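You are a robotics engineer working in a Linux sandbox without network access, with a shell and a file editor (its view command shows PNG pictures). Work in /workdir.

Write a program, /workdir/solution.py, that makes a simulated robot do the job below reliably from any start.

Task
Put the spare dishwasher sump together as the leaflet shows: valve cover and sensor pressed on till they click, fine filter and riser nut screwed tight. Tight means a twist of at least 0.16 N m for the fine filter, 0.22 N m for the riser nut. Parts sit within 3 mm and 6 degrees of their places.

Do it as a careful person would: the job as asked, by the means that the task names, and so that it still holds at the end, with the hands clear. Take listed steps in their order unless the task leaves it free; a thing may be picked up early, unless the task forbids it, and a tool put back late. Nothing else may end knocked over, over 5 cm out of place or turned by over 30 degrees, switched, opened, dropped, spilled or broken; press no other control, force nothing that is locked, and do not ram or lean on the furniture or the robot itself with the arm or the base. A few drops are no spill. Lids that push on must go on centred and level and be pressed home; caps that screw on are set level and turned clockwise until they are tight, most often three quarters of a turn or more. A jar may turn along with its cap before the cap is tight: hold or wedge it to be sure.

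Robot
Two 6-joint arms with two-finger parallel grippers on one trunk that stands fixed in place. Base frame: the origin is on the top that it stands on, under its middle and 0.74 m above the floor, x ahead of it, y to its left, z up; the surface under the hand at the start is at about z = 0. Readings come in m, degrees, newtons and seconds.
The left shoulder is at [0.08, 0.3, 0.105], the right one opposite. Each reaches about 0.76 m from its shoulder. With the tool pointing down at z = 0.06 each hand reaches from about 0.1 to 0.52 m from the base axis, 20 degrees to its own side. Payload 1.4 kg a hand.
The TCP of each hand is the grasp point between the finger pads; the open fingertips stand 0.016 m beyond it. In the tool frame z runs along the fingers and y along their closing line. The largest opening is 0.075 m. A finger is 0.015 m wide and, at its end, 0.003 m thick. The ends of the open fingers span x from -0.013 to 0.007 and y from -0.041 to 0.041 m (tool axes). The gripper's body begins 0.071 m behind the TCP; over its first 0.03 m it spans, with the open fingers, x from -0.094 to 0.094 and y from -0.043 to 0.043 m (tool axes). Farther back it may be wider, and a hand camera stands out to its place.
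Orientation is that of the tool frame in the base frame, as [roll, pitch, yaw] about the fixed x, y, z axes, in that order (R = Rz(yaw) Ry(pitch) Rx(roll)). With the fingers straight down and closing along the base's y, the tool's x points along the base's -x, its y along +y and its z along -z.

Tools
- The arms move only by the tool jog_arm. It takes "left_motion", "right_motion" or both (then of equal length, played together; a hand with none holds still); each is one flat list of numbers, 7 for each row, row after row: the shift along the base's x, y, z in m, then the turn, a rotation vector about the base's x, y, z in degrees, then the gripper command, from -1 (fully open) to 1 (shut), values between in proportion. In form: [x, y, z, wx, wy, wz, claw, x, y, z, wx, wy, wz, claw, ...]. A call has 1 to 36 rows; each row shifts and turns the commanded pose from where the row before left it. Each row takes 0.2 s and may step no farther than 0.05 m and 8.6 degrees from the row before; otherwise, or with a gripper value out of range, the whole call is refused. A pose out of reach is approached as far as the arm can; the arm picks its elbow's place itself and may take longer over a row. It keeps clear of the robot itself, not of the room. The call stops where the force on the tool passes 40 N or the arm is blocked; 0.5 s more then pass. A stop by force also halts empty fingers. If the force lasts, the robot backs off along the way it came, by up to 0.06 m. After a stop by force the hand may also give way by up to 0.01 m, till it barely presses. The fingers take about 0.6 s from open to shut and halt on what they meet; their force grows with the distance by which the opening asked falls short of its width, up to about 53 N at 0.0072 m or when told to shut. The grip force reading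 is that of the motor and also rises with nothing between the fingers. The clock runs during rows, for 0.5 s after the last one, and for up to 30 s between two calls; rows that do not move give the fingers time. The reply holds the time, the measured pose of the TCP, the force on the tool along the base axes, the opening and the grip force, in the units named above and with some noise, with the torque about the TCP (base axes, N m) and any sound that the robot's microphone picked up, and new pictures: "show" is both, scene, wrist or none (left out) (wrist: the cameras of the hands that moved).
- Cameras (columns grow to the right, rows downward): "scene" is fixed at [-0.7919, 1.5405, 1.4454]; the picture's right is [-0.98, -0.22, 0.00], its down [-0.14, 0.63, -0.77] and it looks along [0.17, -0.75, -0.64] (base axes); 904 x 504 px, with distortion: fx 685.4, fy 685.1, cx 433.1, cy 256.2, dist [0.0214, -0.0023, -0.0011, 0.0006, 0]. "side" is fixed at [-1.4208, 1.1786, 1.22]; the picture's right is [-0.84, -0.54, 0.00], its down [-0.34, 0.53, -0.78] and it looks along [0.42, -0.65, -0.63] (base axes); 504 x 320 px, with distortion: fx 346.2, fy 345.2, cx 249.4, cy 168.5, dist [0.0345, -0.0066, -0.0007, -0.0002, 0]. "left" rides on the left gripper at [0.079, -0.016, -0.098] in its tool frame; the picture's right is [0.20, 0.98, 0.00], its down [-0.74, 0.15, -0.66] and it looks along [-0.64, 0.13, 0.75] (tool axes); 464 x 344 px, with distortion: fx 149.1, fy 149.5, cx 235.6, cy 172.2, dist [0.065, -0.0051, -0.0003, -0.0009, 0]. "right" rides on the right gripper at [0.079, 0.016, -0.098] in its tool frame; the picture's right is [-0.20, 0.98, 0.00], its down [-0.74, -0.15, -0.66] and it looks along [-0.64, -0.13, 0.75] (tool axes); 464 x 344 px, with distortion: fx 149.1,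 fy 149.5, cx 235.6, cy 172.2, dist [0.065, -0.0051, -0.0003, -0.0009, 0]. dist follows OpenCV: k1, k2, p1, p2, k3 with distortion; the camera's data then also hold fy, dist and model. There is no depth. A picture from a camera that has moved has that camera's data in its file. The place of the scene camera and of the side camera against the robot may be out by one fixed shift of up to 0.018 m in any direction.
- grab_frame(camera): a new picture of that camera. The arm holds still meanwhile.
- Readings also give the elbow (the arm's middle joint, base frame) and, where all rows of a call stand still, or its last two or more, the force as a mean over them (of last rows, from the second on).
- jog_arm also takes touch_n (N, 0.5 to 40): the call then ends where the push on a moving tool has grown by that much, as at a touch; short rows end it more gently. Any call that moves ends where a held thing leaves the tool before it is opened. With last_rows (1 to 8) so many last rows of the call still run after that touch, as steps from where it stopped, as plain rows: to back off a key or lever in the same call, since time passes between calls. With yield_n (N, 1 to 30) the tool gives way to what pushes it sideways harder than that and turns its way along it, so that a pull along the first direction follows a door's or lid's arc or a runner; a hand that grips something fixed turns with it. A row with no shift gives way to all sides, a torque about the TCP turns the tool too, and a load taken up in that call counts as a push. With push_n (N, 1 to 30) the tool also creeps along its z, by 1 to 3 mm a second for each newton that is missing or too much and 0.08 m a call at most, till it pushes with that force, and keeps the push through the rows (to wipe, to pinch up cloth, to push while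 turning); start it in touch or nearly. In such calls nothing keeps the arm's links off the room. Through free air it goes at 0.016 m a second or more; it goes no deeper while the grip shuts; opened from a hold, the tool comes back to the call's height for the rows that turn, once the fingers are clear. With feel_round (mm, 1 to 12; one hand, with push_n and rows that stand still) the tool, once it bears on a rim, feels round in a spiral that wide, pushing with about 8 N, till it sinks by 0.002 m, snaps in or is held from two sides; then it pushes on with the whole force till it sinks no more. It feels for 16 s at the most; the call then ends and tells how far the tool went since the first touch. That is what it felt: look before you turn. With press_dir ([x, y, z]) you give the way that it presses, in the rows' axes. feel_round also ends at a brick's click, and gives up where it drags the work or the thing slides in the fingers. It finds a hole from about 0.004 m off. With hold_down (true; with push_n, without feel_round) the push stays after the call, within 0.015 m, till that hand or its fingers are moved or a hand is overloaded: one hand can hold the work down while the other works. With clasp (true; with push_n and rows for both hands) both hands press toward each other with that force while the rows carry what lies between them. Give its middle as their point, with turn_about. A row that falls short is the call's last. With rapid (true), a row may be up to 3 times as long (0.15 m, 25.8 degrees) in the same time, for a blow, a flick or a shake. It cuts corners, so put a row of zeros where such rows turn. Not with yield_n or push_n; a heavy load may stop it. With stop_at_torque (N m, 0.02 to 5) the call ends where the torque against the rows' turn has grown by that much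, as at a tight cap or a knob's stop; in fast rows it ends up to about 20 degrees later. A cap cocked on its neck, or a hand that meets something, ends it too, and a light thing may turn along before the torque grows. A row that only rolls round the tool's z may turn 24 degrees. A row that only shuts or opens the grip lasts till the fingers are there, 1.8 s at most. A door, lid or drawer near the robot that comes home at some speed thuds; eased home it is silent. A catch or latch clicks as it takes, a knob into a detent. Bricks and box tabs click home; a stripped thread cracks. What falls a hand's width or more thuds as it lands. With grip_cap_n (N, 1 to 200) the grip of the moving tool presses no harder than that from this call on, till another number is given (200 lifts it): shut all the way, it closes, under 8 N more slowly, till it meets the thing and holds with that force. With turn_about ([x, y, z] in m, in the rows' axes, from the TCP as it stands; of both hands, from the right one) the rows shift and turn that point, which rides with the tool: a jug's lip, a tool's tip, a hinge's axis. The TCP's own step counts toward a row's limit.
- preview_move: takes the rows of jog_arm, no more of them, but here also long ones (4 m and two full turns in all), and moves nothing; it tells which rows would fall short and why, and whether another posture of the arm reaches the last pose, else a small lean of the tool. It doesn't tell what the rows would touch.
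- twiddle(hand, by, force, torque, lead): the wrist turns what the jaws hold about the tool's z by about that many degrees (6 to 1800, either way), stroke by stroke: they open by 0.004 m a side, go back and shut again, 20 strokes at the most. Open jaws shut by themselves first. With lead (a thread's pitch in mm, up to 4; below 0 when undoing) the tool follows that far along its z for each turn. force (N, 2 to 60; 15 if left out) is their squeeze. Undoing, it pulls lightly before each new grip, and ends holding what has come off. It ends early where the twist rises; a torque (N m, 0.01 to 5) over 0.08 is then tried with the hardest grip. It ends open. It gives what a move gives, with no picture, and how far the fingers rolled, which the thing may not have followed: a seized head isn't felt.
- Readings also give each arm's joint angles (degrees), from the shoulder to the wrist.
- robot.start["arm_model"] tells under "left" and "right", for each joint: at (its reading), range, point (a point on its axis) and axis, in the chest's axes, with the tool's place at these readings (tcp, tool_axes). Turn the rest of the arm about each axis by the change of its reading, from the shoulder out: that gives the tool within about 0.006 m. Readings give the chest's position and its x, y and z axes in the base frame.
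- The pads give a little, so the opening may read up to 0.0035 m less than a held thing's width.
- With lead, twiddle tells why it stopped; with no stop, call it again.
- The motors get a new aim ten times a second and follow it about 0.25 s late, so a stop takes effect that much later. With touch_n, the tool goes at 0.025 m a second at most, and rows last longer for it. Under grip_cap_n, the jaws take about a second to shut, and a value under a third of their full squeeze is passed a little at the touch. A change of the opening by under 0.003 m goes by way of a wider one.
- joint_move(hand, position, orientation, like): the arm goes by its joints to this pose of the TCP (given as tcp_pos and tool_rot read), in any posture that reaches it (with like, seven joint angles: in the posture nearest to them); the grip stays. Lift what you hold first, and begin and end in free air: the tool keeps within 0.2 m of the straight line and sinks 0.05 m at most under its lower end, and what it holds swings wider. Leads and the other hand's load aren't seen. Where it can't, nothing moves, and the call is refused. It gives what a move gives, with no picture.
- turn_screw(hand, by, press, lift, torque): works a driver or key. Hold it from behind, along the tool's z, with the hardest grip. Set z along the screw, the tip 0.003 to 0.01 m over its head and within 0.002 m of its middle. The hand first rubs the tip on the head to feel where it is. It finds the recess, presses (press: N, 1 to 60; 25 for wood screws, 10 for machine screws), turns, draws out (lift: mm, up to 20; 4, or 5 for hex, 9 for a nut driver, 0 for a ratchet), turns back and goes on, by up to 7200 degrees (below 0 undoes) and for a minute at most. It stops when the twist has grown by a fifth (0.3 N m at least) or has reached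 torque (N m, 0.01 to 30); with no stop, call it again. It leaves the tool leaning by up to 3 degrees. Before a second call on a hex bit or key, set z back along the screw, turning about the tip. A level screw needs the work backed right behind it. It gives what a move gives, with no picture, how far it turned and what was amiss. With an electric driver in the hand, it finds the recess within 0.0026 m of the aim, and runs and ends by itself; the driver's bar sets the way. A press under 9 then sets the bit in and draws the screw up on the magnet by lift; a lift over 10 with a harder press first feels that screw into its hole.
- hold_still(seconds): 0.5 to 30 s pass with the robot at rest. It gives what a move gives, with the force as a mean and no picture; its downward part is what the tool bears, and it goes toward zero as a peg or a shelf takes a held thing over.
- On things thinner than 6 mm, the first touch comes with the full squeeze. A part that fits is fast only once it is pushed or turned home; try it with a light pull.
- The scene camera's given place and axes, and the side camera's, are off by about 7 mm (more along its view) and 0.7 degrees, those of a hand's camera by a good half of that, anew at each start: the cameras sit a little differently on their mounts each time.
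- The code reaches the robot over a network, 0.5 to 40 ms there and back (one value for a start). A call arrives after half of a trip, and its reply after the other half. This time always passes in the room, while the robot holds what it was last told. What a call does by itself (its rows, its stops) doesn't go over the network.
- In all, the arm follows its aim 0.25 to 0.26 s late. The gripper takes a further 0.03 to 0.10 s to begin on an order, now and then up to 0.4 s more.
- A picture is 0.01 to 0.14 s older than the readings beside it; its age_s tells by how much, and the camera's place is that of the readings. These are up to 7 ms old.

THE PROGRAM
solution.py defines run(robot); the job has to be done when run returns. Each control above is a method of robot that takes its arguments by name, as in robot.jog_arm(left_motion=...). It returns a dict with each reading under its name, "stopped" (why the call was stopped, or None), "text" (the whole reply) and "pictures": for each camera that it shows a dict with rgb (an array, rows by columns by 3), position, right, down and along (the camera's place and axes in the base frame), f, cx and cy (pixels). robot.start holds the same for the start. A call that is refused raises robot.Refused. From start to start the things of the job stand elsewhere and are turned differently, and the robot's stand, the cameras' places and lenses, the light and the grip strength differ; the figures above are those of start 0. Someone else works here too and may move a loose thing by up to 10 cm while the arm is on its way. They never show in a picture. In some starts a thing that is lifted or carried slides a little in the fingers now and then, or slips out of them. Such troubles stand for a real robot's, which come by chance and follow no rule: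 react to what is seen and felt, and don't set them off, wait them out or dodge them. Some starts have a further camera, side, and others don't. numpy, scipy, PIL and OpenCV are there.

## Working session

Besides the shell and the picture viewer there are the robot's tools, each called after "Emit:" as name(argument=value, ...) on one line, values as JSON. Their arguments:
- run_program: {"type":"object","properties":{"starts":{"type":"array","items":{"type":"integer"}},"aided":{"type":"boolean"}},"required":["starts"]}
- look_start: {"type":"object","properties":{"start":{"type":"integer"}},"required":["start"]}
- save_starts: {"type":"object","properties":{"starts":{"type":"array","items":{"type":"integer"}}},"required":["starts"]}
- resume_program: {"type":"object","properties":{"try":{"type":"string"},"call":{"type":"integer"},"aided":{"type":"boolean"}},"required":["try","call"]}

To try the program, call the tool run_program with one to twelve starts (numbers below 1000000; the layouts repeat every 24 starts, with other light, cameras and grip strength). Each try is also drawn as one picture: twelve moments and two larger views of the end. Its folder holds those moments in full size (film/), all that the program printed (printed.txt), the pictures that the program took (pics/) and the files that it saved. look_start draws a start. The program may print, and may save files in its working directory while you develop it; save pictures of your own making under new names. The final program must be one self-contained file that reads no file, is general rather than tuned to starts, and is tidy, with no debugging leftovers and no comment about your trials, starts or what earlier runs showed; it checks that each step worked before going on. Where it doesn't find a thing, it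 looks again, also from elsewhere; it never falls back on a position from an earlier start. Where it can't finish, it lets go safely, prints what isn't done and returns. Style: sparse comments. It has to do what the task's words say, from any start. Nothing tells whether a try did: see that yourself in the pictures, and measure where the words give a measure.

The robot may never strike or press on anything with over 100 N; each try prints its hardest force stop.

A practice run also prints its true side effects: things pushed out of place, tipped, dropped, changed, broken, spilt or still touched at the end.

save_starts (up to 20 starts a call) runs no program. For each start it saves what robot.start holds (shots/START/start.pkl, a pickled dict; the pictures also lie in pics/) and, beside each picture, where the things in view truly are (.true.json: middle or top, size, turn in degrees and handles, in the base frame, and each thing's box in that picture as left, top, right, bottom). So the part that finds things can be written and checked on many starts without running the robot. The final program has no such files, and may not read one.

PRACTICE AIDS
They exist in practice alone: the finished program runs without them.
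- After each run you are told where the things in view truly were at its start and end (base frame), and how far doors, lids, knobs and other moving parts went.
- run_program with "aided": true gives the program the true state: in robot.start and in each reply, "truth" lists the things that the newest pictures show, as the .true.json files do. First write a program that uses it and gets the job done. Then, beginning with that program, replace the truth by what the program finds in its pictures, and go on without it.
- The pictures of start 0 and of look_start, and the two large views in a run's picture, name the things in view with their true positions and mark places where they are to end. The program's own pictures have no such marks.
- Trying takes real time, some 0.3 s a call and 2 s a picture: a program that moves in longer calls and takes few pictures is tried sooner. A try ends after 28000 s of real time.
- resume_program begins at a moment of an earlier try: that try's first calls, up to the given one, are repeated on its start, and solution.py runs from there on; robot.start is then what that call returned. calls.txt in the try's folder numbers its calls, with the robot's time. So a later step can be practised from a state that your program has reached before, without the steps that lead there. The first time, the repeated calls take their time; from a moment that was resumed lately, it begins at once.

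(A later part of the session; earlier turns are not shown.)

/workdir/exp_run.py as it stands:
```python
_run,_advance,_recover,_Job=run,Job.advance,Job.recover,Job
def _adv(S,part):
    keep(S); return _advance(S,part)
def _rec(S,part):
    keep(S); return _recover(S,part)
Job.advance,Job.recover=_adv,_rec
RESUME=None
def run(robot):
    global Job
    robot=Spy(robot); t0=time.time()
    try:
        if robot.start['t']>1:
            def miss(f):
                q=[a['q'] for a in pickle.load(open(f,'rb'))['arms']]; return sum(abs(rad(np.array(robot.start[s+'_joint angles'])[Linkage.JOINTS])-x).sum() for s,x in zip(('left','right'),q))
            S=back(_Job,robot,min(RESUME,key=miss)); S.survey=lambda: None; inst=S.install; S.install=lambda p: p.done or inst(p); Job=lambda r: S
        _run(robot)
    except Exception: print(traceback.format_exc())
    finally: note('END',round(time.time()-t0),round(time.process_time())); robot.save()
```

View /workdir/v/a.png

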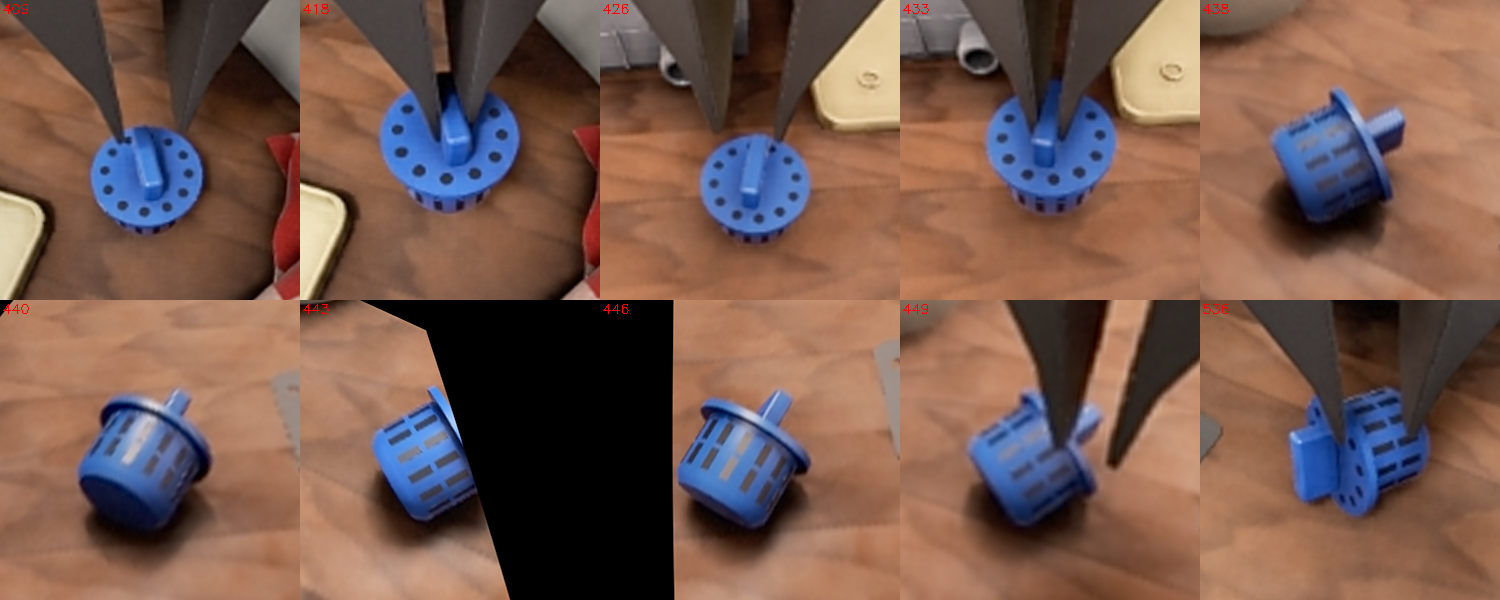

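```bash
cd /workdir && wc -l src/* && cat mk.sh build.py
```

```text
  118 src/00_base.py
  117 src/10_linkage.py
  174 src/15_shapes.py
   81 src/17_parts.py
   92 src/20_view.py
   91 src/30_calibrate.py
   91 src/35_fit.py
   88 src/36_find.py
  208 src/40_robot.py
  187 src/50_scene.py
  212 src/60_handling.py
  222 src/70_job.py
 1681 total
#!/bin/bash
# mk.sh [run@call ...] : dev build of the whole program, able to resume from these states
python3 build.py exp_common.py exp_run.py
L=""; for x in "$@"; do f=/workdir/runs/${x%@*}/state_${x#*@}.pkl; [ -f $f ] || echo MISSING $f; L="$L'$f',"; done
sed -i "s#^RESUME=None#RESUME=[$L]#" solution.py
python3 -m py_compile solution.py
"""python3 build.py [exp.py]: concatenates src/*.py (+ an experiment) into lib.py / solution.py"""
import glob,sys
def text(): return '\n\n\n'.join(open(f).read().strip('\n') for f in sorted(glob.glob('/workdir/src/*.py')))+'\n'
def lib():
    open('/workdir/lib.py','w').write(text())
if __name__=='__main__':
    lib(); t=text()
    for f in sys.argv[1:]: t+='\n\n'+open(f).read()
    open('/workdir/solution.py','w').write(t)
```

```bash
cd /workdir && cat src/00_base.py src/10_linkage.py src/40_robot.py
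```

```text
"""Assembles the spare dishwasher sump with two arms and their hand cameras."""
from collections import namedtuple
from contextlib import suppress
from copy import copy
from functools import cached_property, reduce
from itertools import product

import cv2
import numpy as np
from numpy.linalg import inv, norm
from scipy.sparse import csr_matrix
from scipy.spatial.transform import Rotation

UP = np.array([0.0, 0.0, 1.0])
DOWN = np.diag([-1.0, 1.0, -1.0])
BENCH = (-0.04, -0.72), (0.58, 0.72)
SPHERE = np.array([p / norm(p) for p in product((-1, 0, 1), repeat=3) if any(p)])
rad, deg = np.radians, np.degrees


class Trouble(Exception):
    pass


class NoWay(Trouble):
    pass


def rot(v):
    return cv2.Rodrigues(np.array(v, float))[0]


def rotvec(R):
    return Rotation.from_matrix(R.reshape(-1, 3, 3)).as_rotvec().reshape(R.shape[:-1])


def mended(R):
    return Rotation.from_matrix(R).as_matrix()


def frame(p=(0, 0, 0), R=None):
    T = np.eye(4)
    T[:3, 3] = p
    if R is not None:
        T[:3, :3] = R
    return T


def twist(x):
    return frame(x[:3], rot(x[3:]))


def tipped(degrees):
    return rot([0, rad(degrees), 0])


def flat(p, yaw=0.0):
    return frame(p, rot(UP * yaw))


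def nudged(T, x):
    """T shifted by x[:3] and turned about its own origin by x[3:], both in the outer axes."""
    return frame(T[:3, 3] + x[:3], rot(x[3:]) @ T[:3, :3])


def offset(A, B):
    turn = rotvec(B[..., :3, :3] @ A[..., :3, :3].swapaxes(-1, -2))
    return np.concatenate([B[..., :3, 3] - A[..., :3, 3], turn], -1)


def carry(T, P):
    P = np.asarray(P)
    return P @ T[..., :3, :3].swapaxes(-1, -2) + (T[..., None, :3, 3] if P.ndim > 1 else T[..., :3, 3])


def hand_pose(p, yaw=0.0, pitch=0.0, roll=0.0):
    """Fingers down, the camera looking along yaw; pitch swings the fingers the way it looks."""
    return frame(p, rot(UP * yaw) @ rot([0, -pitch, 0]) @ rot([roll, 0, 0]) @ DOWN)


def backed(hand, distance):
    """The hand's pose moved upward, within the plane of its fingers."""
    across = hand[:3, 1]
    return frame(distance * unit(UP - across[2] * across)) @ hand


def heading(T):
    return np.arctan2(T[1, 0], T[0, 0])


def hand_yaw(T):
    return np.arctan2(-T[..., 0, 1], T[..., 1, 1])


def wrap(a, period=2 * np.pi):
    return (a + period / 2) % period - period / 2


def unit(v):
    return v / np.maximum(norm(v, axis=-1, keepdims=True), 1e-12)


def cross(a, b):
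    return a[..., [1, 2, 0]] * b[..., [2, 0, 1]] - a[..., [2, 0, 1]] * b[..., [1, 2, 0]]


def skew(v):
    return cross(np.eye(3), v[..., None, :])


def blur(image, sigma):
    return cv2.GaussianBlur(image, (0, 0), sigma)


def sample(image, uv, how=cv2.INTER_LINEAR, border=cv2.BORDER_REPLICATE):
    uv = np.asarray(uv, np.float32)
    out = cv2.remap(image, uv.reshape(-1, uv.shape[-2], 2), None, how, borderMode=border)
    return out.reshape(uv.shape[:-1] + image.shape[2:])
class Linkage:
    """An arm's kinematics, and the errors that lie between its readings and its true pose."""

    JOINTS = [0, 1, 3, 4, 5, 6]
    # joint offsets, pose of the foot, sag of three joints, seat of the camera
    SPREAD = np.repeat([0.006, 0.06, 0.015, 0.015, 0.005, 0.005, 0.005, 0.006], [1, 5, 3, 2, 1, 3, 3, 3])

    def __init__(self, start, side):
        model, chest = start["arm_model"][side], np.array(start["chest position"])
        axes, points, zero, limits = (np.array(model[key], float)[self.JOINTS]
                                      for key in ("axis", "point", "at", "range"))
        self.side, self.sign = side, 1 if side == "left" else -1
        self.axes, self.points = unit(axes), points + chest
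        self.zero, self.limits = rad(zero), rad(limits)
        self.tool = frame(model["tcp"] + chest, mended(np.transpose(model["tool_axes"])))
        self.foot = self.points[0] * [1, 1, 0]
        self.screws = np.zeros((6, 4, 4))
        self.screws[:, :3, :3] = skew(self.axes)
        self.screws[:, :3, 3] = cross(self.points, self.axes)
        self.seat = inv(self.reading(start)) @ camera_pose(start["pictures"][side])
        self.errors = np.zeros(len(self.SPREAD))

    def reading(self, reply):
        turn = Rotation.from_euler("xyz", reply[self.side + "_tool_rot"], degrees=True)
        return frame(reply[self.side + "_tcp_pos"], turn.as_matrix())

    def angles(self, reply):
        near = rad(np.array(reply[self.side + "_joint angles"])[self.JOINTS])
        return self.solve(self.reading(reply), near, self.chain)[0]

    @property
    def mount(self):
        return nudged(self.seat, self.errors[15:])

    def chain(self, q, T=np.eye(4)):
        """The tool's pose as it is read, and a point and the axis of each joint."""
        T = np.broadcast_to(T, q.shape[:-1] + (4, 4))
        points, axes = [], []
        for j, S in enumerate(self.screws):
            points.append(T[..., :3, :3] @ self.points[j] + T[..., :3, 3])
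            axes.append(T[..., :3, :3] @ self.axes[j])
            a = (q[..., j] - self.zero[j])[..., None, None]
            T = T @ (np.eye(4) + np.sin(a) * S + (1 - np.cos(a)) * (S @ S))
        return T @ self.tool, np.stack(points, -2), np.stack(axes, -2)

    def weight(self, q):
        """The torque that the arm's weight puts on the shoulder, elbow and wrist."""
        T, points, axes = self.chain(q)
        middles = np.concatenate([(points[..., 1:4, :] + points[..., 2:5, :]) / 2,
                                  points[..., 5:, :] + 0.03 * T[..., None, :3, 2]], -2)
        pulls = np.outer([-13.7, -9.8, -4.4, -10.8], UP)
        return np.stack([(cross(middles[..., j:, :] - points[..., j + 1, None, :], pulls[j:])
                          * axes[..., j + 1, None, :]).sum((-1, -2)) for j in range(3)], -1)

    def true_chain(self, q):
        bent = q + self.errors[:6]
        bent[..., 1:4] += self.errors[12:15] * self.weight(q)
        return self.chain(bent, frame(self.foot) @ twist(self.errors[6:12]) @ frame(-self.foot))

    def true(self, q):
        return self.true_chain(q)[0]

    def solve(self, goal, near=None, chain=None):
        """The joint readings at which the tool truly has these poses, and whether there are any."""
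        if near is None:
            wrist = goal[..., :3, :] @ [-0.044, 0, -0.165, 1] - self.foot
            bearing = np.arctan2(wrist[..., 1], wrist[..., 0])
            near = np.tile(rad([0.0, 20, 80, 70, 90, 0]), bearing.shape + (1,))
            near[..., 0] = bearing * np.sign(self.axes[0, 2])
            near[..., 5] = wrap(hand_yaw(goal) - bearing) * np.sign(self.axes[5, 2])
        q = np.broadcast_to(near, goal.shape[:-2] + (6,)).copy()
        for _ in range(16):
            T, points, axes = (chain or self.true_chain)(q)
            miss = offset(T, goal) * [1, 1, 1, 0.2, 0.2, 0.2]
            if np.abs(miss).max() < 1e-6:
                break
            J = np.concatenate([cross(axes, T[..., None, :3, 3] - points), 0.2 * axes], -1)
            step = np.linalg.solve(J @ J.swapaxes(-1, -2) + 1e-5 * np.eye(6), J @ miss[..., None])[..., 0]
            q += step / np.maximum(1, np.abs(step).max(-1, keepdims=True) / 0.4)
        return q, norm(miss, axis=-1) < 1e-4

    def reach(self, goal, near=None):
        """Like solve, but the tool leans outward as far as the wrist's limit asks."""
        goal = goal.copy()
        for _ in range(8):
            near, found = self.solve(goal, near)
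            excess = np.clip(near[..., 3:4] - self.limits[3, 1] + rad(3), 0, 0.4)
            if excess.max() < 0.005:
                break
            lean = Rotation.from_rotvec(-0.6 * excess * self.chain(near)[2][..., 3, :])
            goal[..., :3, :3] = lean.as_matrix() @ goal[..., :3, :3]
        return near, found & (self.slack(near) > rad(1.5))

    def slack(self, q):
        return np.minimum(q - self.limits[:, 0], self.limits[:, 1] - q).min(-1)

    def sensitivity(self, q):
        """How the camera's pose changes with each of the errors."""
        T, points, axes = self.true_chain(q)
        eye, zero, R = carry(T, self.mount[:3, 3]), np.zeros((3, 3)), T[:3, :3]
        joints = np.c_[cross(axes, eye - points), axes].T
        foot = np.block([[np.eye(3), -skew(eye - self.foot)], [zero, np.eye(3)]])
        return np.c_[joints, foot, joints[:, 1:4] * self.weight(q), np.block([[R, zero], [zero, R]])]

    def body(self, q, width, load=None):
        """Balls that cover the links, the hand and what it holds: their middles and radii."""
        T, points, axes = self.true_chain(q)
        shares = np.linspace(0, 1, 5)[:, None]
        links = [points[..., j, None, :] * (1 - shares) + points[..., j + 1, None, :] * shares for j in (1, 2)]
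        links.append(points[..., 4:5, :] + 0.02 * self.sign * axes[..., 4:5, :])
        hand = [(x, y, -0.08, 0.022) for x in (-0.08, -0.044, -0.008) for y in (-0.04, 0, 0.04)]
        hand += [(-0.044, 0, z, 0.038) for z in (-0.115, -0.15, -0.19)]
        hand += [(*self.seat[:3, 3] + [0.005, 0, -0.006], 0.032), (0.03, 0, -0.117, 0.018)]
        hand += [(*p, 0) for cut in FINGER for way in (-1, 1) for p in finger_cut(cut, width, way, 3 + (cut[0] < -0.01))]
        hand += [(*p, 0.002) for cut in (FINGER[2:-1] + FINGER[3:]) / 2 for way in (-1, 1) for p in finger_cut(cut, width, way, 1)]
        hand = np.array(hand if load is None else hand + list(load))
        return np.concatenate(links + [carry(T, hand[:, :3])], -2), np.r_[[0.048] * 11, hand[:, 3]]
OPEN = 0.075
CRUISE = 0.135
CLUTTER = Solid((-100, 1000), (-1000, 1000), (0, 68))
DETOURS = np.random.default_rng(0).normal(0, [0.25, 0.3, 0.3, 0.3, 0.15, 0.7], (40, 6)) * np.linspace(0, 1.3, 40)[:, None]


class Arm(Linkage):
    def __init__(self, start, side):
        super().__init__(start, side)
        self.opening, self.held, self.load, self.stance = OPEN, None, None, None
        self.note(start)

    def note(self, reply):
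        self.q, self.width = self.angles(reply), reply[self.side + "_grip_width"]
        self.force = np.array(reply[self.side + "_contact_force"])
        self.torque = np.array(reply[self.side + "_wrist_torque"])

    @property
    def pose(self):
        return self.true(self.q)

    def line(self, goal, q=None):
        """Joint angles along the straight way to this pose."""
        q = self.q if q is None else q
        start = self.true(q)
        way = offset(start, goal)
        path = [q]
        for share in np.linspace(0, 1, 2 + int(max(norm(way[:3]) / 0.012, norm(way[3:]) / 0.15)))[1:]:
            q, found = self.reach(nudged(start, share * way), q)
            if not found:
                break
            path.append(q)

    def pace(self, path, speed):
        """How many rows it takes up to each point of the path."""
        poses = self.chain(path)[0]
        steps = offset(poses[:-1], poses[1:])
        effort = np.maximum(norm(steps[:, :3], axis=1) / (0.2 * speed), norm(steps[:, 3:], axis=1) / rad(7.5))
        return np.r_[0, np.cumsum(effort + 1e-6)]

    def rows(self, path, speed, count=None):
        path = np.vstack([self.q, path])
        pace = self.pace(path, speed)
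        count = count or int(pace[-1]) + 1
        steps = np.minimum(1, 0.3 + 0.35 * np.minimum(np.arange(count + 2), np.arange(count + 2)[::-1]))
        steps = steps if count > 2 else np.ones(count)
        at = np.r_[0, np.cumsum(steps)] * pace[-1] / steps.sum()
        return self.steps(np.transpose([np.interp(at, pace, joint) for joint in path.T]))

    def steps(self, path):
        """One row from each of these postures to the next."""
        poses = self.chain(path)[0]
        moves = offset(poses[:-1], poses[1:])
        return np.c_[moves[:, :3], deg(moves[:, 3:]), np.full(len(moves), 1 - 2 * self.opening / OPEN)]

    def still(self, count=1):
        return np.tile([0, 0, 0, 0, 0, 0, 1 - 2 * self.opening / OPEN], (count, 1))


class Rig:
    """The two arms: moves that keep clear of what is known to stand about, and pictures."""

    def __init__(self, robot):
        self.robot, self.reply, self.heard = robot, robot.start, ""
        self.arms = [Arm(robot.start, side) for side in ("left", "right")]
        self.furniture = [drum(45, (0, 900))] + [Solid((20, 100), (-105, 105), (0, 8)).at(frame(arm.foot * [0, 1, 0]))
                                                 for arm in self.arms]

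    def other(self, arm):
        return self.arms[arm is self.arms[0]]

    def jog(self, motions, **options):
        for first in range(0, max(map(len, motions.values())), 36):
            calls = {arm.side + "_motion": rows[first:first + 36].ravel().tolist() for arm, rows in motions.items()}
            self.reply = self.robot.jog_arm(**calls, **options)
            self.heard += self.reply.get("heard") or ""
            for arm in self.arms:
                arm.note(self.reply)
            if self.reply["stopped"] and not options: note('STOP', self.reply["stopped"])
            if self.reply["stopped"]:
                break
        return self.reply["stopped"]

    def follow(self, arm, path, speed=0.2, **options):
        return self.jog({arm: arm.rows(path, speed)}, **options)

    def glide(self, arm, goal, speed=0.06, **options):
        return self.follow(arm, arm.line(goal), speed, **options)

    def wiggle(self, arm, offsets, **options):
        """Takes the tool through these offsets from where it is, a row each."""
        poses = np.array([arm.pose] + [nudged(arm.pose, x) for x in offsets])
        return self.jog({arm: arm.steps(arm.solve(poses, arm.q)[0])}, **options)

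    def settle(self, arm, goal):
        """Edges the tool on until the soft joints have brought it to the goal."""
        for _ in range(4):
            miss = offset(arm.pose, goal)
            if norm(miss[:2]) < 0.0007 and abs(miss[2]) < 0.001 and norm(miss[3:]) < 0.01 or arm.force[2] > 4:
                break
            self.glide(arm, goal)

    def lower(self, arm, goal):
        """Takes the tool down to the goal or onto what it meets; the joints' friction alone does not end it."""
        for _ in range(4):
            height = arm.pose[2, 3]
            if not self.glide(arm, goal, touch_n=7) or height - arm.pose[2, 3] < 0.0008:
                break
        return offset(goal, arm.pose)[2]

    def rise(self, arm, height):
        return self.glide(arm, backed(arm.pose, height), 0.08)

    def spread(self, arm, opening):
        arm.opening = min(opening, OPEN)
        self.jog({arm: arm.still(2)})

    def squeeze(self, arm, force):
        arm.opening = 0.0
        self.jog({arm: arm.still(2)}, grip_cap_n=force)

    def snap(self, *arms):
        self.jog({arm: arm.still() for arm in arms}, show="wrist")
        return [View(arm, self.arms, self.reply) for arm in arms]

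    def obstacles(self):
        return self.furniture

    def gaps(self, arm, q, solids, width=None, load=None):
        """How far each bit of the arm stays from these solids, and from the robot's own bases and links."""
        middles, radii = arm.body(q, arm.width if width is None else width, load)
        hand = middles[..., 10:, :]
        bases = [drum(55, (0, 150)).at(frame(a.foot)) for a in self.arms]
        own = norm(hand[..., :15, None, :] - middles[..., None, :5, :], axis=-1).min(-1) - radii[10:25] - 0.04
        return np.concatenate([gap(solids + bases, hand) - radii[10:], own,
                               gap(solids, middles[..., 2:10, :]) - radii[2:10]], -1)

    def room(self, arm, q, solids):
        other = self.other(arm)
        (middles, radii), (balls, sizes) = arm.body(q, arm.width), other.body(other.q, other.width)
        apart = norm(middles[..., :25, None, :] - balls[:25], axis=-1) - radii[:25, None] - sizes[:25] - 0.01
        return np.minimum(self.gaps(arm, q, solids, load=arm.load).min(-1), apart.min((-1, -2)))

    def route(self, arm, goal):
        """Joint angles from here to the goal: straight if that is free, else up, across and down."""
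        straight, solids = np.linspace(arm.q, goal, 12), self.obstacles()
        room = self.room(arm, straight, solids)
        if np.abs(goal - arm.q).max() < 0.12 and room.min() > min(0.01, room[0], room[-1]) - 0.001:
            return straight
        best, enough = (-1, None), np.clip(min(room[0], room[-1]) - 0.002, 0.006, 0.012)
        fading = np.clip(np.linspace(1.2, -4, 28), 0, 1)
        heights = 0, CRUISE - 0.03, CRUISE, CRUISE + 0.03, CRUISE + 0.07
        for bends, height in [*product([DETOURS[:1]], heights), *product([DETOURS], heights[2:])]:
            up, down = (arm.line(frame(UP * max(0, height - T[2, 3])) @ T, q) for q in (arm.q, goal) for T in [arm.true(q)])
            vias = np.clip((up[-1] + down[-1]) / 2 + bends, *(arm.limits + rad([3, -3])).T)
            across = np.hstack([np.linspace(a, b, 14, axis=1) for a, b in ((up[-1], vias), (vias, down[-1]))])
            room, over = self.room(arm, across, solids), self.gaps(arm, across, [CLUTTER], load=arm.load).min(-1)
            room = (room + np.maximum(0.004 - room[0, [0, -1]], 0) @ [fading, fading[::-1]]).min(1)
            merit = np.minimum(room, 0.015) + 0.3 * np.minimum(over, 0.012).mean(1) - 0.003 * norm(bends, axis=1)
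            i = np.argmax(merit - 2 * (room < 0.002))
            if room[i] >= 0.002 and merit[i] > best[0]:
                best = merit[i], np.vstack([up, across[i], down[::-1]])
            if min(room[i], over[i].min()) > enough:
                return np.vstack([up, across[i], down[::-1]])
        if best[1] is None:
            raise NoWay(f"the {arm.side} arm finds no free way")
        return best[1]

    def travel(self, arm, goal):
        if self.follow(arm, self.route(arm, goal), 0.2 if arm.load is None else 0.13):
            raise Trouble(f"the {arm.side} arm met something on its way")

    def park(self, arm):
        spots = np.array([hand_pose(arm.foot + [0.17 * np.cos(a), 0.17 * np.sin(a), 0.2], a, 0.4)
                          for a in arm.sign * rad([30, 15, 0, -15, -30])])
        q, found = arm.reach(spots)
        goal = q[np.argmax(np.minimum(self.room(arm, q, self.obstacles()), 0.03) - ~found)]
        if np.abs(goal - arm.q).max() > 0.05:
            self.travel(arm, goal)

    def claim(self, arm, goal):
        """Takes the arm there, after the other has made way."""
        self.park(self.other(arm))
        self.travel(arm, goal)

    def viewpoints(self, point, count=2, height=0.125, screens=()):
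        """Free postures from which the point shows well, from sides as different as can be."""
        options = []
        for arm in self.arms:
            goals = np.array([hand_pose((*point[:2] + ahead * np.array([np.cos(yaw), np.sin(yaw)]), height), yaw)
                              for yaw in rad(np.arange(0, 360, 20)) for ahead in (0.05, 0.0, -0.06, -0.13)])
            q, found = arm.reach(goals)
            found &= self.gaps(arm, q, self.obstacles(), OPEN).min(-1) > 0.016
            for angles, camera in zip(q[found], arm.true(q[found]) @ arm.mount):
                sight = point - camera[:3, 3]
                x, y, z = sight @ camera[:3, :3]
                if z > 0 and abs(x) < z and -0.9 * z < y < -0.15 * z:
                    blocked = hidden(screens, point[None], camera[:3, 3], 0.003)[0]
                    options.append([norm(sight) + 0.1 * norm(camera[:2, 2]) + 0.2 * blocked, unit(sight), arm, angles])
        chosen = []
        while options and len(chosen) < count:
            options.sort(key=lambda option: -option[0])
            _, sight, arm, angles = options.pop()
            chosen.append((arm, angles))
            for option in options:
                option[0] += 0.1 * max(0, 1 - norm(option[1] - sight) / 0.6)
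        return chosen
```

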